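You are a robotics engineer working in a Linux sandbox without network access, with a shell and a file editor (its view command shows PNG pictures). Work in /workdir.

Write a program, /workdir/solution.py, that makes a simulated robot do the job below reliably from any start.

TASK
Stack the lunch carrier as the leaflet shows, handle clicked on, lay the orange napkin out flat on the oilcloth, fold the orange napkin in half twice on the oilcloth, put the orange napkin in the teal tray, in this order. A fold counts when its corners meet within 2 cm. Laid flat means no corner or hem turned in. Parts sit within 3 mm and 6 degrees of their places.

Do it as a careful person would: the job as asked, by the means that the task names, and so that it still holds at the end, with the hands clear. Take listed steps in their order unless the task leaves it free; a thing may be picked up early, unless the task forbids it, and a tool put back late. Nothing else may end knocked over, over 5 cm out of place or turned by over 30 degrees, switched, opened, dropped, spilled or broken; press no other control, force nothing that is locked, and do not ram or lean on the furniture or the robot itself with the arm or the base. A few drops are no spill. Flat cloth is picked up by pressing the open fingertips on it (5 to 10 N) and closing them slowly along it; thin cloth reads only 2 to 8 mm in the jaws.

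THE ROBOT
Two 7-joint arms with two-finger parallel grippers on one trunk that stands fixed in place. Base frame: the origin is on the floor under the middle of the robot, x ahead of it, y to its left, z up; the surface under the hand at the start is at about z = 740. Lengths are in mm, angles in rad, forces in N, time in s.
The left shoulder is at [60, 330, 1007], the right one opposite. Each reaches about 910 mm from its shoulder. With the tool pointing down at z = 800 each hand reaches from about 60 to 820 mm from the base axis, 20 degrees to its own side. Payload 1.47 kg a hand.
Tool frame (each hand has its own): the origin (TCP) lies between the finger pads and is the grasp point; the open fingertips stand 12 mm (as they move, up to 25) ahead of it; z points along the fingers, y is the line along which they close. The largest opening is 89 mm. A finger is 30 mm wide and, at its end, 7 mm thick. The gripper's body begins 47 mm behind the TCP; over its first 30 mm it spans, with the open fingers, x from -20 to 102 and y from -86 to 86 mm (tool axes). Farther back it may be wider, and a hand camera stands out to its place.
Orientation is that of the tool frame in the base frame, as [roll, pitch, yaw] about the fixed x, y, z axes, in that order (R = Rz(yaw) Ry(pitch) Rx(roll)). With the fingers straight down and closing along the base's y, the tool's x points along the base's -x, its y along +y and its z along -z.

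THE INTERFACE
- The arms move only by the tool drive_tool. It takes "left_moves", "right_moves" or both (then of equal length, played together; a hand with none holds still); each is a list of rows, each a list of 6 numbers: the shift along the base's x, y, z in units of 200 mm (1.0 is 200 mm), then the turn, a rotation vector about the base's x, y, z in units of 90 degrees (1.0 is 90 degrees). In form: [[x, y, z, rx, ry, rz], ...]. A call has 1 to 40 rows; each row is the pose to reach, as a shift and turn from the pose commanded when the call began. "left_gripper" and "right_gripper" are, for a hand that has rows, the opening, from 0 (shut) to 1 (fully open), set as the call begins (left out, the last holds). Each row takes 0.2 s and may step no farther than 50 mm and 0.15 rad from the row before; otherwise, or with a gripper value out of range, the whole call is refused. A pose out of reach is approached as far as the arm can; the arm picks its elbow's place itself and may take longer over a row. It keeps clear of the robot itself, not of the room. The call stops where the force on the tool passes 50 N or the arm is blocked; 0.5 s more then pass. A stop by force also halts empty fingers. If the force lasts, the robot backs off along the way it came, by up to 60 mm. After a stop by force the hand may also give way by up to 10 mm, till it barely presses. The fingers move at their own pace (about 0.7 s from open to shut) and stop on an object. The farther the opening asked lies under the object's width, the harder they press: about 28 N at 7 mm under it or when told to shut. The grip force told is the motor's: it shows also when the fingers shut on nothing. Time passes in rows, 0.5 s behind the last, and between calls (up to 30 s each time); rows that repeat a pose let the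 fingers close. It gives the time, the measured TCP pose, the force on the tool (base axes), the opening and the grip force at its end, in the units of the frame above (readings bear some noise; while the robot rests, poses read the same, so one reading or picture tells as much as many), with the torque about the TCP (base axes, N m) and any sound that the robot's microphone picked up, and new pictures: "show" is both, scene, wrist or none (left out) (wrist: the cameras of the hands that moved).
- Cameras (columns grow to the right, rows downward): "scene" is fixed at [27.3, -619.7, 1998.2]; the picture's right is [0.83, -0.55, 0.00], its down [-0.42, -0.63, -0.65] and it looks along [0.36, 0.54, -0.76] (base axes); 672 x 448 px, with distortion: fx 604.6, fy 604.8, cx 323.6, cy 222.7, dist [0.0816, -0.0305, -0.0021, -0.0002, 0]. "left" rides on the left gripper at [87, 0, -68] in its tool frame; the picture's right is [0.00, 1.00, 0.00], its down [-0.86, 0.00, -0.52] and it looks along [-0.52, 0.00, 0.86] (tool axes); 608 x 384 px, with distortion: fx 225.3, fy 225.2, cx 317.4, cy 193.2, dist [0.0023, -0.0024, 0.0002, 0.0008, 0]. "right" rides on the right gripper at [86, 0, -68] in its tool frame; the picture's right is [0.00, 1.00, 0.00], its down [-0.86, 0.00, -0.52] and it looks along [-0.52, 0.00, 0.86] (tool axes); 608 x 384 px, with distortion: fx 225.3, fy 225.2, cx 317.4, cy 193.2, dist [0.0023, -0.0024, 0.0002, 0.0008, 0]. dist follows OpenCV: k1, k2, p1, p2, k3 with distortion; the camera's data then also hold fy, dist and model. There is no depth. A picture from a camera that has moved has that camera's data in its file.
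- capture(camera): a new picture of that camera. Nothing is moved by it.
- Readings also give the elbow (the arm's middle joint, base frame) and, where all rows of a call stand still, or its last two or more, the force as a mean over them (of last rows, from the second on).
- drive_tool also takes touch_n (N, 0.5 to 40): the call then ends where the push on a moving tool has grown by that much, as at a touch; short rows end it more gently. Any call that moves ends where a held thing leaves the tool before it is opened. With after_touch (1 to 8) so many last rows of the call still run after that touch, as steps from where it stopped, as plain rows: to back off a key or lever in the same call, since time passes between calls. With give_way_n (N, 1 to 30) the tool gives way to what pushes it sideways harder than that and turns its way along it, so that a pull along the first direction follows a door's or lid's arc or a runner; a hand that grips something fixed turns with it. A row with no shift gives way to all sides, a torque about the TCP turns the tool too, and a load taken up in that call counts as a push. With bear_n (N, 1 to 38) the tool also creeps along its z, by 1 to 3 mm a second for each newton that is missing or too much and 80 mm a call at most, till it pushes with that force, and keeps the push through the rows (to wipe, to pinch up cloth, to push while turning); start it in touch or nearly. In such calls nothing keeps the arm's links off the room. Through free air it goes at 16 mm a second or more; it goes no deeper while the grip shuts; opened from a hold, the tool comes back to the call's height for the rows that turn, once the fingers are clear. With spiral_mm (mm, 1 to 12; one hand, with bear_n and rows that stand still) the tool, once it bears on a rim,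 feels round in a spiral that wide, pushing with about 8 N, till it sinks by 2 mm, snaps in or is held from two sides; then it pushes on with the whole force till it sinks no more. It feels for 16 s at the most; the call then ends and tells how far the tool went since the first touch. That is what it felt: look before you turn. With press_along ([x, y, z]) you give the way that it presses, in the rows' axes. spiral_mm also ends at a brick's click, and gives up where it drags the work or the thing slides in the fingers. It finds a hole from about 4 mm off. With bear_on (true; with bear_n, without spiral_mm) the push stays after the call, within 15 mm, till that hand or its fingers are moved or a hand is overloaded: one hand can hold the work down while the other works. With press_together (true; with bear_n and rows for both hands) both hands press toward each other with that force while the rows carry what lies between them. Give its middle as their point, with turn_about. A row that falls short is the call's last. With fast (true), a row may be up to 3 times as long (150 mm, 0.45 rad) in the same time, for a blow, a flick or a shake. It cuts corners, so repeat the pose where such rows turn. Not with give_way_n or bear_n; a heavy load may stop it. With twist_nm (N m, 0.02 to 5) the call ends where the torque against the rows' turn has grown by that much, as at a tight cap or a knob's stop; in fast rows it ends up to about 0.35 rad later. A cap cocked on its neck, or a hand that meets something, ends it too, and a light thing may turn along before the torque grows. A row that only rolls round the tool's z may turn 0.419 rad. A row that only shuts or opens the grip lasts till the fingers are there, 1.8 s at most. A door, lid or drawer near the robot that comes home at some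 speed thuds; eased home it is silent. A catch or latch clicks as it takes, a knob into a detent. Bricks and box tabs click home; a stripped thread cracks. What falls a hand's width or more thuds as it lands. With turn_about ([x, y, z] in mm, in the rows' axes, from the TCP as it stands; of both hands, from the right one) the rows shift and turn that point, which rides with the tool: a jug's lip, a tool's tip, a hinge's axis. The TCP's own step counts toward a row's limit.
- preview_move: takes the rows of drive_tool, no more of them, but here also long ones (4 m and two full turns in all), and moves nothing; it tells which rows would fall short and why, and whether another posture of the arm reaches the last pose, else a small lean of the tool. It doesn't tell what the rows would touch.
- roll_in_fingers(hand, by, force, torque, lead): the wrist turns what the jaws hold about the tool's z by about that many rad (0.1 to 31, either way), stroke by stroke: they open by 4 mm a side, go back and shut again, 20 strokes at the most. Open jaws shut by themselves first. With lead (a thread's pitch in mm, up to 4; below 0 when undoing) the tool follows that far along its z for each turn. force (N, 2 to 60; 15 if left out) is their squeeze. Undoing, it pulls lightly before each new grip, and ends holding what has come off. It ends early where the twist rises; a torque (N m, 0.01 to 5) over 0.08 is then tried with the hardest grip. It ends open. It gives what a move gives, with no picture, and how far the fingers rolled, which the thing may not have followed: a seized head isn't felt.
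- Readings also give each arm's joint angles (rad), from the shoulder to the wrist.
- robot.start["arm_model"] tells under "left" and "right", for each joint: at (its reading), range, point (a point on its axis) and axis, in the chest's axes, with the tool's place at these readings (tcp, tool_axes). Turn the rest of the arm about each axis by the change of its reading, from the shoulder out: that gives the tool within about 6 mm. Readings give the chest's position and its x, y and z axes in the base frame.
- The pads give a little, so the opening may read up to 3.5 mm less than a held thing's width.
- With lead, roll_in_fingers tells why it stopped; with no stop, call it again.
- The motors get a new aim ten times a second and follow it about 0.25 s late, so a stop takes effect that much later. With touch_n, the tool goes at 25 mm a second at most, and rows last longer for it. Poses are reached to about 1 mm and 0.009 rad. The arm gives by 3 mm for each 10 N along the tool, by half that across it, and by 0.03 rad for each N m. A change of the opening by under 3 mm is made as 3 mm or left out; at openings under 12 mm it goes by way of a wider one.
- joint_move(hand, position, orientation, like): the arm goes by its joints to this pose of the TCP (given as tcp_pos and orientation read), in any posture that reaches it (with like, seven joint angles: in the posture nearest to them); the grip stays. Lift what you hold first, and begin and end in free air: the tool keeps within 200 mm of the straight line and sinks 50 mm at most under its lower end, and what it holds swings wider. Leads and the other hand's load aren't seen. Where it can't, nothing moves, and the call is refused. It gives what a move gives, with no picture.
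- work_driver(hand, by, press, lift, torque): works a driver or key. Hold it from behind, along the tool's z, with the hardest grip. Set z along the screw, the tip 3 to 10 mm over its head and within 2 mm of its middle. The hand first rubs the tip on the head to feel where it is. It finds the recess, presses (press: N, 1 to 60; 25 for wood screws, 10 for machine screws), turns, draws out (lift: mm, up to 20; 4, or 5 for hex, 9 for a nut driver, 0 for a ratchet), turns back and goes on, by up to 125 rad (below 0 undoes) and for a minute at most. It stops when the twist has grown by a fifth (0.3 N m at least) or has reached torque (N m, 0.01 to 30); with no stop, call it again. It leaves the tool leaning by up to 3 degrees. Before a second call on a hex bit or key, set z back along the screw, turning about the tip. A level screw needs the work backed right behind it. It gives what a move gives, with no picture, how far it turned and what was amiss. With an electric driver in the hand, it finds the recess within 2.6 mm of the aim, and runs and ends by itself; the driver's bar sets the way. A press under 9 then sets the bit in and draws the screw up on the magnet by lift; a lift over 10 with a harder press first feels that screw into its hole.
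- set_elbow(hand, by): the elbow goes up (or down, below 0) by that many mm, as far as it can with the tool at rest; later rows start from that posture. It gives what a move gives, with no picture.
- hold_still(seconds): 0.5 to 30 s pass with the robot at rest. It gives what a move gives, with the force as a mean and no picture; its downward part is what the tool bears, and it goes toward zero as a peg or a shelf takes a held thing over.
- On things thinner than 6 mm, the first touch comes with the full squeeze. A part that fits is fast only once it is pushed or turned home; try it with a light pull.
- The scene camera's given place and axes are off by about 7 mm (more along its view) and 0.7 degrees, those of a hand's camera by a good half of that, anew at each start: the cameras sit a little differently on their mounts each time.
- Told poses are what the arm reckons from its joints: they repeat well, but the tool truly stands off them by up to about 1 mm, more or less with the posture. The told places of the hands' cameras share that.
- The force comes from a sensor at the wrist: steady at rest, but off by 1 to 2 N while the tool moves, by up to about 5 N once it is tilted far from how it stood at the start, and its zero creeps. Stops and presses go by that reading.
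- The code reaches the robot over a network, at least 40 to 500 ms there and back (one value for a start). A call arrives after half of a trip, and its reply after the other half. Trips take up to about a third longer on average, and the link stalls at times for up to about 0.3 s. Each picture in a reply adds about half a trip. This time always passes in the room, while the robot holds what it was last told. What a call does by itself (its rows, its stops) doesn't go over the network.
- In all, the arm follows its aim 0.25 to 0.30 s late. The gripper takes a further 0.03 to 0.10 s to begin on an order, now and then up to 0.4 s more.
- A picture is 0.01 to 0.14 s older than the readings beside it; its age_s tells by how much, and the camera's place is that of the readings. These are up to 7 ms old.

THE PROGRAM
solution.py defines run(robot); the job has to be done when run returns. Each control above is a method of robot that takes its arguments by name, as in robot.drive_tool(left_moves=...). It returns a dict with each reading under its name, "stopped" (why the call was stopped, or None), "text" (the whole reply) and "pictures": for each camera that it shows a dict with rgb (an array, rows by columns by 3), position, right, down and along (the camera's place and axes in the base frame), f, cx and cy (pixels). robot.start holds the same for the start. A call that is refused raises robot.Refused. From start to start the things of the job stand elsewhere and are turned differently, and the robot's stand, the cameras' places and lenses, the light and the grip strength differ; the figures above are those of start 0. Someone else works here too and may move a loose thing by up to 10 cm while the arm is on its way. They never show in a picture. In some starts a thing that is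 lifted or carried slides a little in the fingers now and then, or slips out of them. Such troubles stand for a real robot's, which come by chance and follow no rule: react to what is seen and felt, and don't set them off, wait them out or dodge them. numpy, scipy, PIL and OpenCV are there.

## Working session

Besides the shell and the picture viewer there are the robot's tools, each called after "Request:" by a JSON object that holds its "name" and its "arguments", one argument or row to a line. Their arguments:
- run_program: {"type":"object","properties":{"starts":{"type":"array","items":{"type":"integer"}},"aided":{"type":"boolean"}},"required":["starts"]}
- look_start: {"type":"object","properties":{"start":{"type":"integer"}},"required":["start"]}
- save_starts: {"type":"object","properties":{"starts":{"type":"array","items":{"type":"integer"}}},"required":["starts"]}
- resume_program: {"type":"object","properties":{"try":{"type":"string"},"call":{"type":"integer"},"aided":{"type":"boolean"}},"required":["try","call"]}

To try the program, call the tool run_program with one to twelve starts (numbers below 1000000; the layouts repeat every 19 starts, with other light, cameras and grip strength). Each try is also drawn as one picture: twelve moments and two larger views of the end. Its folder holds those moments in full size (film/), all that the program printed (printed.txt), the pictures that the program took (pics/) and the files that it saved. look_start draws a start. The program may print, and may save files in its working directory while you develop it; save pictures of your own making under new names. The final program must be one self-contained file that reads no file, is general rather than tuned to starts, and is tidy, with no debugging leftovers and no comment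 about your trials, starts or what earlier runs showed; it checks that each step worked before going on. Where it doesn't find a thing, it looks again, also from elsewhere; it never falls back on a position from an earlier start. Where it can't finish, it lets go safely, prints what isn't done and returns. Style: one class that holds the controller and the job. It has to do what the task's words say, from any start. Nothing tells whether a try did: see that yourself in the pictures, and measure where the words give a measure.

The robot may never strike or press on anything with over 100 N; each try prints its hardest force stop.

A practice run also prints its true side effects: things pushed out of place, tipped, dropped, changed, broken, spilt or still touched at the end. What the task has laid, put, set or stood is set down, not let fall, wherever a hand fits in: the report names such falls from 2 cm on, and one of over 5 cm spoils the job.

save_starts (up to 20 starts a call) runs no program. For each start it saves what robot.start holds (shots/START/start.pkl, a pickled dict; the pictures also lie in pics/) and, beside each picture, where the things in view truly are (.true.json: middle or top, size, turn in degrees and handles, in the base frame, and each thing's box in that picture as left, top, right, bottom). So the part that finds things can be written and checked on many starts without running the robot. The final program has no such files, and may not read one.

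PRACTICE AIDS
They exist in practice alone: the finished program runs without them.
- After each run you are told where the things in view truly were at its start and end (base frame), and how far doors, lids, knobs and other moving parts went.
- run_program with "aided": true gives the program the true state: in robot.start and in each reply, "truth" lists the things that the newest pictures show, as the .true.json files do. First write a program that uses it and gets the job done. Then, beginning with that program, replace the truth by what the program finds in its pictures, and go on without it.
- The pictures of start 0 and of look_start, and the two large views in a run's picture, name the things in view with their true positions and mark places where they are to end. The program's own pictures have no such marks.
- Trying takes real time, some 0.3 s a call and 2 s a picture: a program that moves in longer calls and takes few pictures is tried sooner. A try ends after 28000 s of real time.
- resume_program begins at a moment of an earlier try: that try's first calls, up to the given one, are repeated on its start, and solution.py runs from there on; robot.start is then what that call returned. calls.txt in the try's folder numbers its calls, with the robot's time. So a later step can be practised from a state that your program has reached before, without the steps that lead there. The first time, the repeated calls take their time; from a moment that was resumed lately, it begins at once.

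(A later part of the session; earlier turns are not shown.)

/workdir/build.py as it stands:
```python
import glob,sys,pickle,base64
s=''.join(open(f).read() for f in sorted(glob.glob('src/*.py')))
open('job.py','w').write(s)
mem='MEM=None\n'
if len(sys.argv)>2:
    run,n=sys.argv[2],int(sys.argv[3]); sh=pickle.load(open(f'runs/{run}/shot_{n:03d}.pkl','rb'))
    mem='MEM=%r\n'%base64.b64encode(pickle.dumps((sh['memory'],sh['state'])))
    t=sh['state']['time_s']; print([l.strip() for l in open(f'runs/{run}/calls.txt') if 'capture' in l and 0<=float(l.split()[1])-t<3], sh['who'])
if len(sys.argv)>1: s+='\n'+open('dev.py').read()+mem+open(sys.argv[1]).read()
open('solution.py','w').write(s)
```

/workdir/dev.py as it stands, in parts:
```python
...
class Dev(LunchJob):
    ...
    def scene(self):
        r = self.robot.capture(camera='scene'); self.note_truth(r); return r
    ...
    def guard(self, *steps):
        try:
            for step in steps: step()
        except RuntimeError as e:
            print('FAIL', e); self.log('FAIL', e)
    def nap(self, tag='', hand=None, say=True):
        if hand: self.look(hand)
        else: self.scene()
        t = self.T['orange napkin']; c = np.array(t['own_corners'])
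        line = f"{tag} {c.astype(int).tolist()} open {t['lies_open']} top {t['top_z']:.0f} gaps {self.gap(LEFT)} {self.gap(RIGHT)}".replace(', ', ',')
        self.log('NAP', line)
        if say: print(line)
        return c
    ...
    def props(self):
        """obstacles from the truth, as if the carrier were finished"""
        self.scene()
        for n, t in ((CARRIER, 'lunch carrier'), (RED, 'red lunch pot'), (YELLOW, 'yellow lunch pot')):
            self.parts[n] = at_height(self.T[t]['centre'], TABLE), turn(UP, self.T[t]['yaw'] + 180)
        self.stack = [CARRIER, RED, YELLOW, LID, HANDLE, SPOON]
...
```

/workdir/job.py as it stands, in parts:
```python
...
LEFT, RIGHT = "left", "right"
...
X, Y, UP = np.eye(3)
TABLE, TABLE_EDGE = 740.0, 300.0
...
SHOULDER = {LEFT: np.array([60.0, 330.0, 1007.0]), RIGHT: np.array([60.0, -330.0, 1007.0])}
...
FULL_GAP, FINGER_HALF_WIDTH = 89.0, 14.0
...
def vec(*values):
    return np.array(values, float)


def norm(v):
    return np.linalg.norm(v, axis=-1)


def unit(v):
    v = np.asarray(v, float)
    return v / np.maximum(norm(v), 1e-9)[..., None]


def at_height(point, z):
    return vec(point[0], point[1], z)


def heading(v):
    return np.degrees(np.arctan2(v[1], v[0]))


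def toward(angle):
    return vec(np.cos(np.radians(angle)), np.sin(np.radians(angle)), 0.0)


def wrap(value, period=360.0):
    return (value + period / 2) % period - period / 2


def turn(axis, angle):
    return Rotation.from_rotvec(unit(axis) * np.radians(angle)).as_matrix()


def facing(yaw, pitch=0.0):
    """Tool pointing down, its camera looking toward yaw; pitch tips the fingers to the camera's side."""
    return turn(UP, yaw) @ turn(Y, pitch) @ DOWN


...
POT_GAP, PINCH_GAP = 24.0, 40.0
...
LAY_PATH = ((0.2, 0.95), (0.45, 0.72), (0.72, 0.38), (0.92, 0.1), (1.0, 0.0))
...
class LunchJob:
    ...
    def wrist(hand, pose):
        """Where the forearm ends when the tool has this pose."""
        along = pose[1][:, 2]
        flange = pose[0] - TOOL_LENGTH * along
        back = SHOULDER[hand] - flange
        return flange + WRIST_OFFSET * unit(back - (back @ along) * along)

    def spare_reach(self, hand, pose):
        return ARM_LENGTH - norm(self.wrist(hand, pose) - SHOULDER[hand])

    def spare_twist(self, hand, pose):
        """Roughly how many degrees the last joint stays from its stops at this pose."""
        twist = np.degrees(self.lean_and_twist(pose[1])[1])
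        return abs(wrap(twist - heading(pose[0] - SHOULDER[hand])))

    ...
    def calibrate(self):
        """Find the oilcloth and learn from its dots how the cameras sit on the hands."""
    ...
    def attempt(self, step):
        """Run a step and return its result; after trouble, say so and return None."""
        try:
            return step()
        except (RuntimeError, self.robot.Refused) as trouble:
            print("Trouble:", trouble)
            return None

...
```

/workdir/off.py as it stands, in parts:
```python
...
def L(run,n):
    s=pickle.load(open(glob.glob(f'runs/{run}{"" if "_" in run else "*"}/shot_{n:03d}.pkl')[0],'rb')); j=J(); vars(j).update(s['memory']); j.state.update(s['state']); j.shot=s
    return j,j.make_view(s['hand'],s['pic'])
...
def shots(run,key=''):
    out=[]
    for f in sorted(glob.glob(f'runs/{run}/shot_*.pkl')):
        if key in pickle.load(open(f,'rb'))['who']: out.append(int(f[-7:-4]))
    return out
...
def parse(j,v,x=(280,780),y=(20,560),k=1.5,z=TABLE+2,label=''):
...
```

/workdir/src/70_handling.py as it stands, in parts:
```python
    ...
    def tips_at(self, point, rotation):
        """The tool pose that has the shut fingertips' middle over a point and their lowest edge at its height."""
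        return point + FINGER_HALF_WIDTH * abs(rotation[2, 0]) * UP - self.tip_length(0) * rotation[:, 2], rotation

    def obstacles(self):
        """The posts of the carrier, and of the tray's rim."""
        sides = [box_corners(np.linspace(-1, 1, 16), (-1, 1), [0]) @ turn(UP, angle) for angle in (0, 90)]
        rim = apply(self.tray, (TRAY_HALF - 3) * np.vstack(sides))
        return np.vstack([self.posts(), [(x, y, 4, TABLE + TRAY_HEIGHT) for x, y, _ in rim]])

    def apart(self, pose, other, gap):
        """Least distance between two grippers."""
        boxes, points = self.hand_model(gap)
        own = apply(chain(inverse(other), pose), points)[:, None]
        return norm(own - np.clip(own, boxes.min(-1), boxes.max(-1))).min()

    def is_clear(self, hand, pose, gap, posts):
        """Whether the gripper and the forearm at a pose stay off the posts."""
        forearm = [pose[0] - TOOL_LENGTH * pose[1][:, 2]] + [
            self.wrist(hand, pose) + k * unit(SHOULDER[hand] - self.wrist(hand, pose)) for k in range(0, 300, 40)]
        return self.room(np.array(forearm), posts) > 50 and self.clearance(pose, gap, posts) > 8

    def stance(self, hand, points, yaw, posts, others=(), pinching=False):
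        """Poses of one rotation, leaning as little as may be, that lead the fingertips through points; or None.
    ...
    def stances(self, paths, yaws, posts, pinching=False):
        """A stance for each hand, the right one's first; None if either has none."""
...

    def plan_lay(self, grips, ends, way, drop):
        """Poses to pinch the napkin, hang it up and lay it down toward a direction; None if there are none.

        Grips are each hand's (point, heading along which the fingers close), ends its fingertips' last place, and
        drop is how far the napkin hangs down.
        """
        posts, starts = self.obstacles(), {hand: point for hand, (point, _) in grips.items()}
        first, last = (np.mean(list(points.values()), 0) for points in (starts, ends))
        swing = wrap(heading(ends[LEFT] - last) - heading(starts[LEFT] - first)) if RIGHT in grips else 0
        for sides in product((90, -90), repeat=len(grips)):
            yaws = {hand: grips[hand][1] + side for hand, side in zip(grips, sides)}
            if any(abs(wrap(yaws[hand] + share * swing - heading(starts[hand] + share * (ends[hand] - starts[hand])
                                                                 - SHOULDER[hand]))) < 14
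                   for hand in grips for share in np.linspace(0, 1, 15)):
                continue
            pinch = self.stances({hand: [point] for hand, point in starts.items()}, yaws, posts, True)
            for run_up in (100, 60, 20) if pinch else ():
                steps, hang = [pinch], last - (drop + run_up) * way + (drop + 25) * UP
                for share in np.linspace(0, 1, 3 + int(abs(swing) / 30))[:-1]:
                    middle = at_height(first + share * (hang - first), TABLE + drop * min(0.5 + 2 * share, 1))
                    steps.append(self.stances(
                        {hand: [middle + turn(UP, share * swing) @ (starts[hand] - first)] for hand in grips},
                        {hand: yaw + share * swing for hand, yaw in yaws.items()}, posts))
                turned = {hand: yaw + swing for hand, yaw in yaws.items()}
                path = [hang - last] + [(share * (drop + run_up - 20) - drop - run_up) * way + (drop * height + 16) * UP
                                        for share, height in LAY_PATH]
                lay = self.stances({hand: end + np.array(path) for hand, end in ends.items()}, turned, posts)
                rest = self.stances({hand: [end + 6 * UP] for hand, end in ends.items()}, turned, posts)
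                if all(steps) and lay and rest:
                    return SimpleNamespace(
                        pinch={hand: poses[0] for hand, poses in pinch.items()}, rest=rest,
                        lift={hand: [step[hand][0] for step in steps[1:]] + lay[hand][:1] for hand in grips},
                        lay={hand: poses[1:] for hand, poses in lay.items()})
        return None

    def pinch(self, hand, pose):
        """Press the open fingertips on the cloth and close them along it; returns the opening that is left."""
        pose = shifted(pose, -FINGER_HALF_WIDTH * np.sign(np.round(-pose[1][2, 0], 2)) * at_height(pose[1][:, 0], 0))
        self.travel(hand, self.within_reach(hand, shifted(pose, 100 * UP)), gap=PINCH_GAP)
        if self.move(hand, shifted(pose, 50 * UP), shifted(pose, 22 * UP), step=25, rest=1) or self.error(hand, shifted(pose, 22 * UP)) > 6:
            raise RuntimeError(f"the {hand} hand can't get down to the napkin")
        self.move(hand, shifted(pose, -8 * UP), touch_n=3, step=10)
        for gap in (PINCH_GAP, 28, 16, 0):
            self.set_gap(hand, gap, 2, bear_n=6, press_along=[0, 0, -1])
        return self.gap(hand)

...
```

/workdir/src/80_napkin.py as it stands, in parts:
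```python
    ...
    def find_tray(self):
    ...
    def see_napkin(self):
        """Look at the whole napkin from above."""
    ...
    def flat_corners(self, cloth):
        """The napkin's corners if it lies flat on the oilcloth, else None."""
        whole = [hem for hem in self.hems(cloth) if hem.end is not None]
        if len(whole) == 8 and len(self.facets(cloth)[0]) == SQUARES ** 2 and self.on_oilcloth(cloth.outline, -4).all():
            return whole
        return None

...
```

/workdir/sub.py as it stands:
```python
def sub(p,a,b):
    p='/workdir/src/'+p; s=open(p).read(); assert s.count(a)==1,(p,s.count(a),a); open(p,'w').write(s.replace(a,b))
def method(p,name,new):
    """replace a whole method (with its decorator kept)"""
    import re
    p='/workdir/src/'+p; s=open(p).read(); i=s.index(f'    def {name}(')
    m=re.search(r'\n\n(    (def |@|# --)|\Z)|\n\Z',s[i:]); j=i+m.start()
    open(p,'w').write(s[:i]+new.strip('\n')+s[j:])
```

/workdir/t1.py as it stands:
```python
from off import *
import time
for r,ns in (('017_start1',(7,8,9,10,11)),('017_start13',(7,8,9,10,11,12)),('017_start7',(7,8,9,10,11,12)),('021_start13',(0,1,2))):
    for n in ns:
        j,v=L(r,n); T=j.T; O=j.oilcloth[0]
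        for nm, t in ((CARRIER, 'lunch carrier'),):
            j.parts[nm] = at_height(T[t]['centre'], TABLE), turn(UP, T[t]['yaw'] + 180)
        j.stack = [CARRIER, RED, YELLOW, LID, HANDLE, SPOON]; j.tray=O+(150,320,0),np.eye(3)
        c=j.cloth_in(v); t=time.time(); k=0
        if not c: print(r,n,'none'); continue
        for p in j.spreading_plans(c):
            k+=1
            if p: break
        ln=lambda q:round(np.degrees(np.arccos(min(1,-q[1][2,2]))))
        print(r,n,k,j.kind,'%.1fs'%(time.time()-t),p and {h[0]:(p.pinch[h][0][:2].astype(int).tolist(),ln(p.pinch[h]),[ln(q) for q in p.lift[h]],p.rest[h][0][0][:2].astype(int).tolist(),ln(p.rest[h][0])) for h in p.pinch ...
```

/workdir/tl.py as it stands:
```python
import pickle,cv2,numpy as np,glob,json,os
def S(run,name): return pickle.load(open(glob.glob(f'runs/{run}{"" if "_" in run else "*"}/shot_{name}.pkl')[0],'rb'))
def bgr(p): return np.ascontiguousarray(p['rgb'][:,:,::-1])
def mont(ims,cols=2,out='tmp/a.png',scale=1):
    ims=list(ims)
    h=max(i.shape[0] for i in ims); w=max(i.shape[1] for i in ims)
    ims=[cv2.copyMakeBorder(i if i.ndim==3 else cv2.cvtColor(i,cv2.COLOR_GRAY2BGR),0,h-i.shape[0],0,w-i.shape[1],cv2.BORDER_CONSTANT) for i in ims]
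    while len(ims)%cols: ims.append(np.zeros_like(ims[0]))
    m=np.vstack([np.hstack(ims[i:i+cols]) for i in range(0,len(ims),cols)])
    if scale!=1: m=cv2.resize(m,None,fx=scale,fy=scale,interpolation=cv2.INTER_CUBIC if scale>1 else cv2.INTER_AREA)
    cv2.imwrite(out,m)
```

```bash
cd /workdir; python - <<'E'
from sub import *
F='70_handling.py'
method(F,'stance','''    def stance(self, hand, point, yaw, posts, other=None, pinching=False, least=0):
        """The pose with the fingertips at a point that leans as little as may be; None if there is none.

        It keeps off the posts and the other hand's pose. For pinching, both fingertips are level.
        """
        gap, inward = PINCH_GAP + 6 if pinching else 0, heading(SHOULDER[hand] - point)
        sides = sorted((yaw, yaw + 180) if pinching else inward + np.arange(0, 360, 30), key=lambda a: abs(wrap(a - inward)))
        for lean in range(least, 41 if pinching else 46, 5):
            for side in sides if lean else sides[:1]:
                pose = self.tips_at(point, turn(toward(side + 90), lean) @ facing(yaw))
                if (self.spare_reach(hand, pose) > 10 and self.spare_twist(hand, pose) > 14
                        and self.wrist(hand, pose)[0] > 190 and self.is_clear(hand, pose, gap, posts)
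                        and (not other or min(self.apart(pose, other, gap), self.apart(other, pose, gap)) > 22)):
                    return pose
        return None
''')
method(F,'stances','''    def stances(self, points, yaws, posts, pinching=False):
        """A stance for each hand, leaning as little as may be; None if there are none."""
        options = []
        for least in (0, 10, 20, 30) if RIGHT in points else (0,):
            found = {}
            for hand in sorted(points, reverse=True):
                found[hand] = self.stance(hand, points[hand], yaws[hand], posts, found.get(RIGHT), pinching, least * (hand == RIGHT))
            if all(found.values()):
                options.append(found)
            if not found.get(RIGHT) or options and found[LEFT] and found[LEFT][1][2, 2] < found[RIGHT][1][2, 2] + 0.01:
                break
        return min(options, key=lambda found: max(pose[1][2, 2] for pose in found.values()), default=None)
''')
method(F,'plan_lay','''    def plan_lay(self, grips, ends, way, drop):
        """Poses to pinch the napkin, hang it up and lay it down toward a direction; None if there are none.

        Grips are each hand's (point, heading along which the fingers close), ends its fingertips' last place, and
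        drop is how far the napkin hangs down.
        """
        posts, starts = self.obstacles(), {hand: point for hand, (point, _) in grips.items()}
        first, last = (np.mean(list(points.values()), 0) for points in (starts, ends))
        swing = wrap(heading(ends[LEFT] - last) - heading(starts[LEFT] - first)) if RIGHT in grips else 0
        for sides in product((90, -90), repeat=len(grips)):
            yaws = {hand: grips[hand][1] + side for hand, side in zip(grips, sides)}
            if any(abs(wrap(yaws[hand] + share * swing - heading(starts[hand] + share * (ends[hand] - starts[hand])
                                                                 - SHOULDER[hand]))) < 14
                   for hand in grips for share in np.linspace(0, 1, 15)):
                continue

            def through(middles, shares, offsets):
                steps = [self.stances({hand: middle + turn(UP, (share - 1) * swing) @ offsets[hand] for hand in grips},
                                      {hand: yaws[hand] + share * swing for hand in grips}, posts)
                         for middle, share in np.broadcast(np.arange(len(middles)), shares) for middle in [middles[middle]]]
                return all(steps) and {hand: [step[hand] for step in steps] for hand in grips}

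            pinch, offsets = self.stances(starts, yaws, posts, True), {hand: ends[hand] - last for hand in grips}
            rest = pinch and through([last + 6 * UP], 1, offsets)
            for run in drop + vec(100, 60, 20) * drop / 275 if rest else ():
                hang, shares = last - run * way + (drop + 25) * UP, np.linspace(0, 1, 3 + int(abs(swing) / 30))
                lift = through([at_height(first + share * (hang - first), TABLE + (drop + 25) * min(0.5 + 2 * share, 1))
                                for share in shares], shares, offsets)
                lay = lift and through([last + (share * (run - 20) - run) * way + (drop * height + 16) * UP
                                        for share, height in LAY_PATH], 1, offsets)
                if lay:
                    return SimpleNamespace(pinch=pinch, lift=lift, lay=lay, rest=rest)
        return None
''')
sub(F,"-FINGER_HALF_WIDTH * np.sign(np.round(-pose[1][2, 0], 2)) *","FINGER_HALF_WIDTH * np.clip(4 * pose[1][2, 0], -1, 1) *")
E
cat >> src/80_napkin.py <<'E'

    @staticmethod
    def hem_middle(hem):
        margins = norm(hem.end - hem.points[-1]) - norm(hem.corner - hem.points[0])
        return hem.points[3:5].mean(0) + margins / 2 * unit(hem.end - hem.corner)

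    def fold_first(self, hems):
        sides = sorted(hems, key=lambda hem: (hem.corner - hem.end)[0])[:2]
        right, left = sorted((self.hem_middle(hem) for hem in sides), key=lambda point: point[1])
        across = unit(left - right)
        grips = {RIGHT: (at_height(right + 22 * across, TABLE), heading(across) + 90),
                 LEFT: (at_height(left - 22 * across, TABLE), heading(across) + 90)}
        half = (norm(left - right) / 2 - 23) * Y
        end = self.oilcloth[0] + (-150, 27, 0)
        self.lay(self.plan_lay(grips, {RIGHT: end - half, LEFT: end + half}, -X, 140))

    def fold_second(self, cloth):
        middle, size, angle = cv2.minAreaRect(cloth.outline[:, :2].astype(np.float32))
        across, middle = toward(wrap(angle, 90)), vec(*middle, TABLE)
        half = min(size) / 2 - 22
        grips = {RIGHT: (middle - half * across, heading(across) + 90), LEFT: (middle + half * across, heading(across) + 90)}
        end = self.oilcloth[0] + (-80, -60, 0)
        self.lay(self.plan_lay(grips, {RIGHT: end - half * X, LEFT: end + half * X}, -Y, 140))
E
python t1.py | cut -c1-200; cat > exp.py <<'E'
def run(robot):
    j=Dev(robot)
    def main():
        j.calibrate(); j.props(); j.find_tray(); print('tray',j.tray[0]-j.oilcloth[0])
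        for k in range(9):
            j.note=''
            if j.attempt(j.spread): break
            j.scene(); print(k,j.kind,j.note,'open',j.T['orange napkin']['lies_open'],'t%.0f'%j.state['time_s'])
        else: return
        j.note=''; j.nap('flat'); j.fold_first(j.flat_corners(j.see_napkin())); j.nap('fold1'+j.note); j.napkin=j.oilcloth[0]+(-80,27,0)
        j.note=''; j.fold_second(j.see_napkin()); j.nap('fold2'+j.note); j.see_napkin()
    j.guard(main)
E
python build.py exp.py
```

```text
017_start1 7 2 single 0.1s {'l': ([467, 504], 0, [0, 0, 5], [449, 210], 0)}
017_start1 8 1 pair 248 0.2s {'r': ([332, 377], 15, [15, 25, 35, 45], [394, 224], 0), 'l': ([510, 554], 0, [0, 0, 0, 10], [394, 470], 0)}
017_start1 9 1 single 0.1s {'l': ([436, 128], 0, [0, 0, 5], [449, 210], 0)}
017_start1 10 1 hem 8 True (0, 0) 0.1s {'r': ([526, 189], 0, [5, 0, 0], [613, 220], 20), 'l': ([516, 440], 0, [0, 0, 5], [621, 471], 0)}
017_start1 11 1 pair 411 0.1s {'r': ([397, 181], 0, [0, 0, 0, 0], [613, 218], 20), 'l': ([526, 348], 0, [0, 0, 0, 10], [621, 429], 0)}
017_start13 7 1 single 0.1s {'l': ([377, 605], 0, [0, 0, 0], [450, 159], 0)}
017_start13 8 1 pair 258 0.1s {'r': ([396, 237], 0, [0, 20, 45], [395, 168], 0), 'l': ([498, 474], 0, [0, 0, 15], [395, 424], 0)}
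017_start13 9 1 pair 233 0.1s {'r': ([364, 47], 20, [0, 0, 0, 0], [619, 178], 10), 'l': ([491, 248], 0, [0, 0, 0, 10], [622, 412], 0)}
017_start13 10 12 hem 7 True (0, 1) 0.7s {'r': ([597, 230], 20, [20, 5, 5], [619, 166], 10), 'l': ([545, 446], 10, [0, 0, 15], [622, 387], 0)}
017_start13 11 3 hem 7 False (0, 1) 0.3s {'r': ([398, 378], 20, [25, 25, 30, 30, 35, 45], [395, 169], 0), 'l': ([621, 364], 0, [0, 0, 5, 10, 10, 10], [395, 385], 0)}
017_start13 12 1 hem 7 False (0, 0) 0.1s {'r': ([491, 228], 0, [5, 0, 5], [619, 166], 10), 'l': ([460, 445], 0, [0, 0, 15], [622, 386], 0)}
017_start7 7 1 single 0.1s {'l': ([393, 567], 0, [0, 0, 0], [449, 110], 0)}
017_start7 8 1 pair 246 0.1s {'r': ([418, 189], 0, [0, 20, 40], [394, 125], 0), 'l': ([453, 432], 0, [0, 0, 15], [394, 369], 0)}
017_start7 9 1 hem 5 False (0, 0) 7.0s {'r': ([352, 239], 20, [20, 20, 30, 30, 45], [390, 114], 20), 'l': ([520, 276], 30, [30, 30, 25, 40, 40], [405, 269], 25)}
017_start7 10 1 hem 6 False (0, 0) 0.2s {'r': ([548, 198], 5, [10, 0, 5], [620, 119], 5), 'l': ([461, 355], 0, [0, 0, 15], [621, 295], 0)}
017_start7 11 1 pair 223 0.1s {'r': ([391, 86], 0, [0, 0, 0, 0, 0], [620, 119], 5), 'l': ([612, 110], 0, [0, 0, 0, 0, 10], [621, 341], 0)}
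017_start7 12 1 hem 7 False (0, 0) 0.2s {'r': ([494, 103], 0, [0, 0, 0, 5], [620, 119], 5), 'l': ([603, 290], 0, [0, 0, 0, 15], [621, 335], 0)}
021_start13 0 5 hem 8 False (0, 0) 0.3s {'r': ([405, 144], 0, [0, 15, 40], [395, 165], 0), 'l': ([405, 407], 0, [0, 0, 10], [395, 427], 0)}
021_start13 1 3 pair 294 0.3s {'r': ([429, 154], 0, [0, 20, 45], [395, 150], 0), 'l': ([510, 437], 0, [0, 0, 15], [395, 442], 0)}
021_start13 2 1 pair 205 0.2s {'r': ([415, 217], 0, [0, 15, 30, 45], [395, 169], 0), 'l': ([568, 353], 0, [0, 0, 5, 15], [395, 372], 0)}
```

Request:
{"name": "run_program", "arguments": {
  "starts": [0,1,2,5,8,11,16,18],
  "aided": true
}}

```text
start 0: the program ran to its end; ended at 528 s after 255 calls; force stops 0; side effects: none; picture: runs/025_start0/film.png
truly, at the start (base frame, mm): lunch carrier middle [547.0, 21.0, 835.0], turned -1.0 degrees; red lunch pot middle [388.0, -11.0, 767.0], turned -90.0 degrees; yellow lunch pot middle [702.0, -30.0, 767.0], turned -90.0 degrees; carrier lid middle [474.0, -176.0, 754.0], turned -88.0 degrees; lunch spoon middle [685.0, -219.0, 746.0], turned 101.0 degrees; carrier handle middle [666.0, -143.0, 755.0], turned -5.0 degrees; orange napkin middle [507.0, 633.0, 763.0], its own corners [[549.0, 615.0, 741.0], [503.0, 523.0, 741.0], [532.0, 637.0, 816.0], [439.0, 764.0, 764.0]], 21% lying open; oilcloth top [540.0, 270.0, 740.0], turned -90.0 degrees; lunch tray top [690.0, 590.0, 744.0], turned -90.0 degrees; white stave middle [568.0, -473.0, 814.0], turned -90.0 degrees; blue stave middle [568.0, -395.0, 814.0], turned -90.0 degrees; red stave middle [614.0, -473.0, 814.0], turned -90.0 degrees; white stave middle [614.0, -395.0, 814.0], turned -90.0 degrees; red stave middle [568.0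, -317.0, 814.0], turned -90.0 degrees; tension hoop middle [444.0, -384.0, 748.0], turned -60.0 degrees; blue stave middle [614.0, -317.0, 814.0], turned -90.0 degrees
truly, at the end (base frame, mm): lunch carrier middle [547.0, 21.0, 835.0], turned -1.0 degrees; red lunch pot middle [388.0, -11.0, 767.0], turned -90.0 degrees; yellow lunch pot middle [702.0, -30.0, 767.0], turned -90.0 degrees; carrier lid middle [474.0, -176.0, 754.0], turned -88.0 degrees; lunch spoon middle [685.0, -219.0, 746.0], turned 101.0 degrees; carrier handle middle [666.0, -143.0, 755.0], turned -5.0 degrees; orange napkin middle [501.0, 301.0, 745.0], its own corners [[370.0, 145.0, 741.0], [609.0, 148.0, 747.0], [653.0, 443.0, 744.0], [408.0, 443.0, 743.0]], 77% lying open; oilcloth top [540.0, 270.0, 740.0], turned -90.0 degrees; lunch tray top [690.0, 590.0, 744.0], turned -90.0 degrees; teal tray middle [690.0, 590.0, 755.0], turned -90.0 degrees
tray [147.6 320.2   0. ]
0 single  l9.1/0 open 0.49 t82
1 pair 491  r4.6/0 l3.4/0 open 0.67 t143
2 hem 6 False (0, 0)  r1.9/10 l1.9/0 open 0.73 t200
3 hem 7 False (0, 0)  r1.9/25 l2.3/0 open 0.82 t256
4 hem 7 False (0, 0)  r5.3/5 l1.9/0 open 0.95 t320
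5 hem 8 False (0, 0)  r2.3/0 l1.9/0 open 0.88 t384
6 hem 7 False (0, 0)  r1.9/0 l1.9/0 open 0.88 t444
Trouble: the right hand didn't get a good hold of the napkin
7 pair 351  r0.0/0 open 0.88 t476
8 hem 7 False (0, 0)  r1.9/0 l1.9/0 open 0.77 t527

start 1: the program ran to its end; ended at 608 s after 279 calls; force stops 0; side effects: none; picture: runs/025_start1/film.png
truly, at the start (base frame, mm): lunch carrier middle [545.0, 29.0, 835.0], turned -93.0 degrees; red lunch pot middle [378.0, 47.0, 767.0], turned -92.0 degrees; yellow lunch pot middle [700.0, 17.0, 767.0], turned -92.0 degrees; carrier lid middle [470.0, -132.0, 754.0], turned -90.0 degrees; lunch spoon middle [680.0, -181.0, 746.0], turned 93.0 degrees; carrier handle middle [658.0, -104.0, 755.0], turned -3.0 degrees; orange napkin middle [426.0, 572.0, 770.0], its own corners [[468.0, 579.0, 741.0], [479.0, 473.0, 741.0], [488.0, 542.0, 762.0], [380.0, 664.0, 742.0]], 16% lying open; oilcloth top [540.0, 320.0, 740.0], turned -90.0 degrees; lunch tray top [690.0, 640.0, 744.0], turned -90.0 degrees; white stave middle [568.0, -423.0, 814.0], turned -90.0 degrees; blue stave middle [568.0, -345.0, 814.0], turned -90.0 degrees; red stave middle [614.0, -423.0, 814.0], turned -90.0 degrees; white stave middle [614.0, -345.0, 814.0], turned -90.0 degrees; red stave middle [568.0, -267.0, 814.0], turned -90.0 degrees; blue stave middle [660.0, -423.0, 814.0], turned -90.0 degrees; tension hoop middle [444.0, -333.0, 748.0], turned -60.0 degrees
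truly, at the end (base frame, mm): lunch carrier middle [545.0, 29.0, 835.0], turned -93.0 degrees; red lunch pot middle [378.0, 47.0, 767.0], turned -92.0 degrees; yellow lunch pot middle [700.0, 17.0, 767.0], turned -92.0 degrees; carrier lid middle [470.0, -132.0, 754.0], turned -90.0 degrees; lunch spoon middle [680.0, -181.0, 746.0], turned 93.0 degrees; carrier handle middle [658.0, -104.0, 755.0], turned -3.0 degrees; orange napkin middle [443.0, 366.0, 746.0], its own corners [[401.0, 177.0, 751.0], [475.0, 418.0, 743.0], [340.0, 445.0, 741.0], [574.0, 329.0, 741.0]], 45% lying open; oilcloth top [540.0, 320.0, 740.0], turned -90.0 degrees; lunch tray top [690.0, 640.0, 744.0], turned -90.0 degrees; teal tray middle [690.0, 640.0, 755.0], turned -90.0 degrees
tray [150.6 319.8   0. ]
0 single  l3.6/0 open 0.36 t88
1 pair 227  r3.2/0 l1.6/0 open 0.5 t142
2 pair 447  r2.8/0 l2.0/0 open 0.54 t201
3 pair 259  r2.0/20 l8.0/0 open 0.58 t260
4 pair 464  r2.0/15 l3.2/0 open 0.52 t352
5 pair 284  r2.0/0 l2.8/0 open 0.5 t407
6 pair 269  r2.0/0 l5.2/0 open 0.48 t473
7 pair 267  r2.4/0 l3.2/0 open 0.46 t542
8 pair 255  r3.2/0 l6.4/0 open 0.45 t608

start 2: the program ran to its end; ended at 509 s after 264 calls; force stops 0; side effects: none; picture: runs/025_start2/film.png
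truly, at the start (base frame, mm): lunch carrier middle [544.0, 35.0, 835.0], turned -94.0 degrees; red lunch pot middle [380.0, 101.0, 767.0], turned -84.0 degrees; yellow lunch pot middle [699.0, 37.0, 767.0], turned -87.0 degrees; carrier lid middle [480.0, -124.0, 754.0], turned -91.0 degrees; lunch spoon middle [637.0, -163.0, 746.0], turned 90.0 degrees; carrier handle middle [698.0, -118.0, 755.0], turned 1.0 degrees; orange napkin middle [401.0, 645.0, 765.0], its own corners [[435.0, 630.0, 740.0], [373.0, 534.0, 741.0], [441.0, 580.0, 765.0], [362.0, 763.0, 744.0]], 18% lying open; oilcloth top [540.0, 320.0, 740.0], turned -90.0 degrees; lunch tray top [690.0, 640.0, 744.0], turned -90.0 degrees; red stave middle [568.0, -267.0, 814.0], turned -90.0 degrees; blue stave middle [614.0, -267.0, 814.0], turned -90.0 degrees; white stave middle [660.0, -267.0, 814.0], turned -90.0 degrees; blue stave middle [568.0, -345.0, 814.0], turned -90.0 degrees
truly, at the end (base frame, mm): lunch carrier middle [544.0, 35.0, 835.0], turned -94.0 degrees; red lunch pot middle [376.0, 93.0, 767.0], turned -78.0 degrees; yellow lunch pot middle [699.0, 37.0, 767.0], turned -87.0 degrees; carrier lid middle [480.0, -124.0, 754.0], turned -91.0 degrees; lunch spoon middle [637.0, -163.0, 746.0], turned 90.0 degrees; carrier handle middle [698.0, -118.0, 755.0], turned 1.0 degrees; orange napkin middle [421.0, 312.0, 748.0], its own corners [[576.0, 297.0, 741.0], [372.0, 180.0, 742.0], [448.0, 303.0, 741.0], [382.0, 501.0, 756.0]], 47% lying open; oilcloth top [540.0, 320.0, 740.0], turned -90.0 degrees; lunch tray top [690.0, 640.0, 744.0], turned -90.0 degrees; teal tray middle [690.0, 640.0, 755.0], turned -90.0 degrees
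tray [150.8 318.5   0. ]
0 single  l5.9/0 open 0.29 t76
1 pair 227  r2.9/0 l2.0/0 open 0.37 t127
2 pair 213  r2.0/0 l2.0/0 open 0.39 t179
Trouble: the napkin couldn't be laid down as planned
3 pair 230  r2.0/10 l2.0/0 open 0.9 t238
4 pair 304  r2.0/0 l2.3/0 open 0.58 t288
5 hem 7 False (0, 0)  r4.3/0 l2.0/0 open 0.86 t346
6 pair 301  r2.0/5 l2.0/0 open 0.63 t398
7 pair 292  r4.9/20 l2.3/0 open 0.53 t458
8 pair 284  r2.3/0 l2.0/0 open 0.47 t508

start 5: the program ran to its end; ended at 518 s after 197 calls; force stops 0; side effects: none; picture: runs/025_start5/film.png
truly, at the start (base frame, mm): lunch carrier middle [548.0, 20.0, 835.0], turned -90.0 degrees; red lunch pot middle [392.0, 101.0, 767.0], turned -98.0 degrees; yellow lunch pot middle [695.0, 65.0, 767.0], turned -90.0 degrees; carrier lid middle [470.0, -132.0, 754.0], turned -90.0 degrees; lunch spoon middle [659.0, -163.0, 746.0], turned 90.0 degrees; carrier handle middle [673.0, -96.0, 755.0], turned -2.0 degrees; orange napkin middle [444.0, 621.0, 766.0], its own corners [[482.0, 629.0, 741.0], [464.0, 523.0, 741.0], [489.0, 564.0, 778.0], [406.0, 643.0, 742.0]], 17% lying open; oilcloth top [540.0, 320.0, 740.0], turned -90.0 degrees; lunch tray top [690.0, 640.0, 744.0], turned -90.0 degrees; white stave middle [568.0, -423.0, 814.0], turned -90.0 degrees; blue stave middle [568.0, -345.0, 814.0], turned -90.0 degrees; red stave middle [614.0, -423.0, 814.0], turned -90.0 degrees; white stave middle [614.0, -345.0, 814.0], turned -90.0 degrees; tension hoop middle [444.0, -334.0, 748.0], turned -60.0 degrees; red stave middle [568.0, -267.0, 814.0], turned -90.0 degrees; blue stave middle [660.0, -423.0, 814.0], turned -90.0 degrees
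truly, at the end (base frame, mm): lunch carrier middle [548.0, 20.0, 835.0], turned -90.0 degrees; red lunch pot middle [392.0, 101.0, 767.0], turned -98.0 degrees; yellow lunch pot middle [695.0, 65.0, 767.0], turned -90.0 degrees; carrier lid middle [470.0, -132.0, 754.0], turned -90.0 degrees; lunch spoon middle [659.0, -163.0, 746.0], turned 90.0 degrees; carrier handle middle [673.0, -96.0, 755.0], turned -2.0 degrees; orange napkin middle [441.0, 377.0, 747.0], its own corners [[428.0, 184.0, 741.0], [397.0, 455.0, 748.0], [450.0, 567.0, 753.0], [347.0, 426.0, 741.0]], 39% lying open; oilcloth top [540.0, 320.0, 740.0], turned -90.0 degrees; lunch tray top [690.0, 640.0, 744.0], turned -90.0 degrees; white stave middle [568.0, -423.0, 814.0], turned -90.0 degrees; blue stave middle [568.0, -345.0, 814.0], turned -90.0 degrees; tension hoop middle [444.0, -334.0, 748.0], turned -60.0 degrees; drum base middle [544.0, -595.0, 840.0], turned -90.0 degrees; white stave middle [614.0, -345.0, 814.0], turned -90.0 degrees; red stave middle [568.0, -267.0, 814.0], turned -90.0 degrees; red stave middle [660.0, -345.0, 814.0], turned -90.0 degrees
tray [150.6 320.8   0. ]
0 single  l7.5/0 open 0.27 t83
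1 pair 196  r3.5/5 l6.5/0 open 0.29 t138
2 single  l2.5/0 open 0.38 t189
Trouble: the right hand didn't get a good hold of the napkin
3 pair 311  r1.5/5 open 0.38 t217
4 pair 288  r4.8/10 l4.0/0 open 0.57 t276
Trouble: the left hand didn't get a good hold of the napkin
5 single  l0.0/0 open 0.56 t339
Trouble: the left hand didn't get a good hold of the napkin
6 single  l0.0/0 open 0.56 t395
Trouble: the left hand didn't get a good hold of the napkin
7 single  l1.2/0 open 0.57 t450
8 single  l2.0/0 open 0.39 t517

start 8: the program ran to its end; ended at 519 s after 264 calls; force stops 0; side effects: none; picture: runs/025_start8/film.png
truly, at the start (base frame, mm): lunch carrier middle [598.0, -80.0, 835.0], turned -90.0 degrees; red lunch pot middle [438.0, -41.0, 767.0], turned -100.0 degrees; yellow lunch pot middle [746.0, -82.0, 767.0], turned -87.0 degrees; carrier lid middle [520.0, -232.0, 754.0], turned -90.0 degrees; lunch spoon middle [756.0, -267.0, 746.0], turned 91.0 degrees; carrier handle middle [741.0, -201.0, 755.0], turned 4.0 degrees; orange napkin middle [519.0, 525.0, 762.0], its own corners [[570.0, 533.0, 740.0], [561.0, 433.0, 741.0], [574.0, 520.0, 788.0], [448.0, 609.0, 754.0]], 18% lying open; oilcloth top [590.0, 220.0, 740.0], turned -90.0 degrees; lunch tray top [740.0, 540.0, 744.0], turned -90.0 degrees; white stave middle [618.0, -523.0, 814.0], turned -90.0 degrees; blue stave middle [618.0, -445.0, 814.0], turned -90.0 degrees; tension hoop middle [494.0, -433.0, 748.0], turned -60.0 degrees; red stave middle [618.0, -367.0, 814.0], turned -90.0 degrees; red stave middle [664.0, -523.0, 814.0], turned -90.0 degrees; white stave middle [664.0, -445.0, 814.0], turned -90.0 degrees; blue stave middle [664.0, -367.0, 814.0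], turned -90.0 degrees
truly, at the end (base frame, mm): lunch carrier middle [598.0, -80.0, 835.0], turned -90.0 degrees; red lunch pot middle [438.0, -41.0, 767.0], turned -100.0 degrees; yellow lunch pot middle [746.0, -82.0, 767.0], turned -87.0 degrees; carrier lid middle [520.0, -232.0, 754.0], turned -90.0 degrees; lunch spoon middle [756.0, -267.0, 746.0], turned 91.0 degrees; carrier handle middle [741.0, -201.0, 755.0], turned 4.0 degrees; orange napkin middle [480.0, 253.0, 745.0], its own corners [[664.0, 220.0, 741.0], [425.0, 93.0, 741.0], [544.0, 301.0, 741.0], [459.0, 423.0, 740.0]], 62% lying open; oilcloth top [590.0, 220.0, 740.0], turned -90.0 degrees; lunch tray top [740.0, 540.0, 744.0], turned -90.0 degrees; teal tray middle [740.0, 540.0, 755.0], turned -90.0 degrees
tray [150.  319.3   0. ]
0 single  l2.0/0 open 0.57 t74
1 hem 5 False (0, 0)  r2.0/30 l7.1/30 open 0.57 t138
2 hem 7 False (0, 0)  r2.0/0 l2.7/0 open 0.67 t199
3 pair 291  r2.0/0 l3.1/0 open 0.61 t254
4 hem 7 False (0, 0)  r2.0/10 l2.0/0 open 0.78 t304
5 hem 7 False (0, 0)  r2.0/5 l2.0/0 open 0.92 t355
6 hem 8 True (0, 0)  r2.4/0 l2.0/0 open 0.88 t410
7 hem 7 False (0, 0)  r2.4/0 l2.4/0 open 0.59 t465
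8 pair 290  r2.4/0 l4.4/0 open 0.62 t519

start 11: the program ran to its end; ended at 349 s after 188 calls; force stops 0; side effects: none; picture: runs/025_start11/film.png
truly, at the start (base frame, mm): lunch carrier middle [548.0, -38.0, 835.0], turned -93.0 degrees; red lunch pot middle [373.0, -11.0, 767.0], turned 96.0 degrees; yellow lunch pot middle [702.0, -75.0, 767.0], turned -89.0 degrees; carrier lid middle [393.0, -210.0, 754.0], turned -178.0 degrees; lunch spoon middle [638.0, -263.0, 746.0], turned 90.0 degrees; carrier handle middle [645.0, -206.0, 755.0], turned -12.0 degrees; orange napkin middle [438.0, 539.0, 763.0], its own corners [[470.0, 517.0, 740.0], [378.0, 435.0, 741.0], [486.0, 529.0, 761.0], [407.0, 618.0, 741.0]], 19% lying open; oilcloth top [540.0, 220.0, 740.0], turned -90.0 degrees; lunch tray top [690.0, 540.0, 744.0], turned -90.0 degrees; blue stave middle [568.0, -445.0, 814.0], turned -90.0 degrees; white stave middle [568.0, -523.0, 814.0], turned -90.0 degrees; red stave middle [568.0, -367.0, 814.0], turned -90.0 degrees; white stave middle [614.0, -445.0, 814.0], turned -90.0 degrees; red stave middle [614.0, -523.0, 814.0], turned -90.0 degrees; tension hoop middle [444.0, -433.0, 748.0], turned -60.0 degrees; blue stave middle [614.0, -367.0, 814.0], turned -90.0 degrees
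truly, at the end (base frame, mm): lunch carrier middle [548.0, -38.0, 835.0], turned -93.0 degrees; red lunch pot middle [373.0, -11.0, 767.0], turned 96.0 degrees; yellow lunch pot middle [702.0, -75.0, 767.0], turned -89.0 degrees; carrier lid middle [393.0, -210.0, 754.0], turned -178.0 degrees; lunch spoon middle [638.0, -263.0, 746.0], turned 90.0 degrees; carrier handle middle [645.0, -206.0, 755.0], turned -12.0 degrees; orange napkin middle [496.0, 242.0, 743.0], its own corners [[637.0, 91.0, 741.0], [342.0, 106.0, 741.0], [349.0, 400.0, 741.0], [589.0, 353.0, 742.0]], 88% lying open; oilcloth top [540.0, 220.0, 740.0], turned -90.0 degrees; lunch tray top [690.0, 540.0, 744.0], turned -90.0 degrees; teal tray middle [690.0, 540.0, 755.0], turned -90.0 degrees; leaflet middle [1021.0, 250.0, 873.0], turned 90.0 degrees; leaflet middle [913.0, -203.0, 873.0], turned -92.0 degrees
tray [152.4 320.4   0. ]
Trouble: the left hand didn't get a good hold of the napkin
0 single  l0.0/0 open 0.19 t75
Trouble: the left hand didn't get a good hold of the napkin
1 single  l0.0/0 open 0.19 t97
Trouble: the left hand didn't get a good hold of the napkin
2 single  l0.0/0 open 0.19 t119
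Trouble: the left hand didn't get a good hold of the napkin
3 single  l0.0/0 open 0.2 t140
Trouble: the left hand didn't get a good hold of the napkin
4 single  l0.0/0 open 0.2 t167
Trouble: the left hand didn't get a good hold of the napkin
5 single  l1.5/0 open 0.2 t193
6 single  l2.4/0 open 0.33 t228
7 pair 267  r2.4/0 l2.4/0 open 0.46 t281
8 hem 6 False (1, 0)  r2.4/15 l2.0/0 open 0.88 t348

start 16: the program ran to its end; ended at 523 s after 273 calls; force stops 0; side effects: none; picture: runs/025_start16/film.png
truly, at the start (base frame, mm): lunch carrier middle [555.0, -4.0, 835.0], turned 92.0 degrees; red lunch pot middle [381.0, -71.0, 767.0], turned -93.0 degrees; yellow lunch pot middle [702.0, -80.0, 767.0], turned -90.0 degrees; carrier lid middle [482.0, -228.0, 754.0], turned -93.0 degrees; lunch spoon middle [655.0, -247.0, 746.0], turned 93.0 degrees; carrier handle middle [681.0, -189.0, 755.0], turned -4.0 degrees; orange napkin middle [445.0, 478.0, 768.0], its own corners [[483.0, 483.0, 740.0], [475.0, 366.0, 741.0], [501.0, 477.0, 758.0], [398.0, 584.0, 754.0]], 18% lying open; oilcloth top [540.0, 220.0, 740.0], turned -90.0 degrees; lunch tray top [690.0, 540.0, 744.0], turned -90.0 degrees
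truly, at the end (base frame, mm): lunch carrier middle [556.0, -4.0, 835.0], turned 91.0 degrees; red lunch pot middle [381.0, -71.0, 767.0], turned -93.0 degrees; yellow lunch pot middle [702.0, -80.0, 767.0], turned -90.0 degrees; carrier lid middle [482.0, -228.0, 754.0], turned -93.0 degrees; lunch spoon middle [655.0, -247.0, 746.0], turned 93.0 degrees; carrier handle middle [681.0, -189.0, 755.0], turned -4.0 degrees; orange napkin middle [485.0, 224.0, 744.0], its own corners [[618.0, 382.0, 741.0], [608.0, 87.0, 741.0], [390.0, 133.0, 745.0], [351.0, 354.0, 750.0]], 78% lying open; oilcloth top [540.0, 220.0, 740.0], turned -90.0 degrees; lunch tray top [690.0, 540.0, 744.0], turned -90.0 degrees; teal tray middle [690.0, 540.0, 755.0], turned -90.0 degrees
tray [149.5 321.3   0. ]
0 pair 173  r2.9/40 l2.9/0 open 0.38 t96
1 hem 5 False (0, 0)  r2.0/0 l2.0/15 open 0.69 t156
2 pair 285  r2.0/0 l3.2/0 open 0.66 t217
Trouble: the right hand didn't get a good hold of the napkin
3 pair 371  r0.0/0 open 0.66 t254
4 hem 8 False (0, 0)  r2.0/0 l2.0/0 open 0.88 t303
5 hem 7 False (0, 0)  r5.6/0 l2.9/10 open 0.83 t365
6 hem 8 False (0, 0)  r2.0/0 l2.3/0 open 0.89 t417
7 hem 8 False (0, 0)  r3.6/0 l2.0/0 open 0.91 t472
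8 hem 7 False (1, 0)  r2.3/20 l1.6/0 open 0.78 t523

start 18: the program ran to its end; ended at 524 s after 259 calls; force stops 0; side effects: none; picture: runs/025_start18/film.png
truly, at the start (base frame, mm): lunch carrier middle [553.0, 35.0, 835.0], turned -86.0 degrees; red lunch pot middle [384.0, 33.0, 767.0], turned 97.0 degrees; yellow lunch pot middle [702.0, 20.0, 767.0], turned -90.0 degrees; carrier lid middle [470.0, -132.0, 754.0], turned -90.0 degrees; lunch spoon middle [687.0, -188.0, 746.0], turned 90.0 degrees; carrier handle middle [676.0, -97.0, 755.0], turned 2.0 degrees; orange napkin middle [471.0, 622.0, 762.0], its own corners [[508.0, 606.0, 740.0], [462.0, 505.0, 741.0], [526.0, 584.0, 764.0], [439.0, 769.0, 769.0]], 20% lying open; oilcloth top [540.0, 320.0, 740.0], turned -90.0 degrees; lunch tray top [690.0, 640.0, 744.0], turned -90.0 degrees; white stave middle [568.0, -423.0, 814.0], turned -90.0 degrees; blue stave middle [568.0, -345.0, 814.0], turned -90.0 degrees; red stave middle [614.0, -423.0, 814.0], turned -90.0 degrees; white stave middle [614.0, -345.0, 814.0], turned -90.0 degrees; red stave middle [568.0, -267.0, 814.0], turned -90.0 degrees; tension hoop middle [444.0, -334.0, 748.0], turned -60.0 degrees; blue stave middle [660.0, -423.0, 814.0], turned -90.0 degrees
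truly, at the end (base frame, mm): lunch carrier middle [553.0, 35.0, 835.0], turned -86.0 degrees; red lunch pot middle [384.0, 33.0, 767.0], turned 97.0 degrees; yellow lunch pot middle [702.0, 20.0, 767.0], turned -90.0 degrees; carrier lid middle [470.0, -132.0, 754.0], turned -90.0 degrees; lunch spoon middle [687.0, -188.0, 746.0], turned 90.0 degrees; carrier handle middle [676.0, -97.0, 755.0], turned 2.0 degrees; orange napkin middle [442.0, 317.0, 747.0], its own corners [[393.0, 173.0, 741.0], [499.0, 299.0, 750.0], [356.0, 489.0, 741.0], [522.0, 328.0, 741.0]], 44% lying open; oilcloth top [540.0, 320.0, 740.0], turned -90.0 degrees; lunch tray top [690.0, 640.0, 744.0], turned -90.0 degrees; teal tray middle [690.0, 640.0, 755.0], turned -90.0 degrees
tray [151.6 320.8   0. ]
0 single  l3.5/0 open 0.34 t80
1 pair 296  r4.3/0 l1.9/0 open 0.45 t128
Trouble: the left hand didn't get a good hold of the napkin
2 hem 5 False (0, 0)  r4.9/10 l0.0/10 open 0.44 t170
3 pair 395  r6.5/0 l1.9/0 open 0.74 t224
4 pair 403  r4.1/0 l1.9/0 open 0.72 t310
5 pair 309  r3.5/0 l1.9/0 open 0.46 t368
6 pair 284  r8.9/0 l3.5/0 open 0.5 t417
7 pair 303  r2.4/0 l3.5/0 open 0.48 t469
8 pair 309  r2.4/0 l1.6/0 open 0.44 t523
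```

```bash
cd /workdir; cat >> off.py <<'E'
def seq(runs,key='see_napkin',cols=9,k=0.8,skip=0,upto=99,x=(280,760),y=(-210,330)):
    ims=[]
    for r in runs:
        ns=shots(r,key); ns=[n for n in ns if n+1 not in ns or L(r,n+1)[0].state['time_s']-L(r,n)[0].state['time_s']>15][skip:upto]; row=[]
        for n in ns:
            j,v=L(r,n); oy=j.oilcloth[0][1]; ox=j.oilcloth[0][0]-540; a=parse(j,v,x=(x[0]+ox,x[1]+ox),y=(oy+y[0],oy+y[1]),k=k,label=f'{r[9:]}:{n} {getattr(j,"kind","")[:5]}'); row.append(a)
        ims+=row+[np.zeros((1,1,3),np.uint8)]*(-len(row)%cols)
    mont(ims,cols)
E
python - <<'E'
from off import *
seq([f'025_start{k}' for k in (0,8,16,2)],skip=1,cols=8,k=0.92)
E
```

```text
(no output)
```

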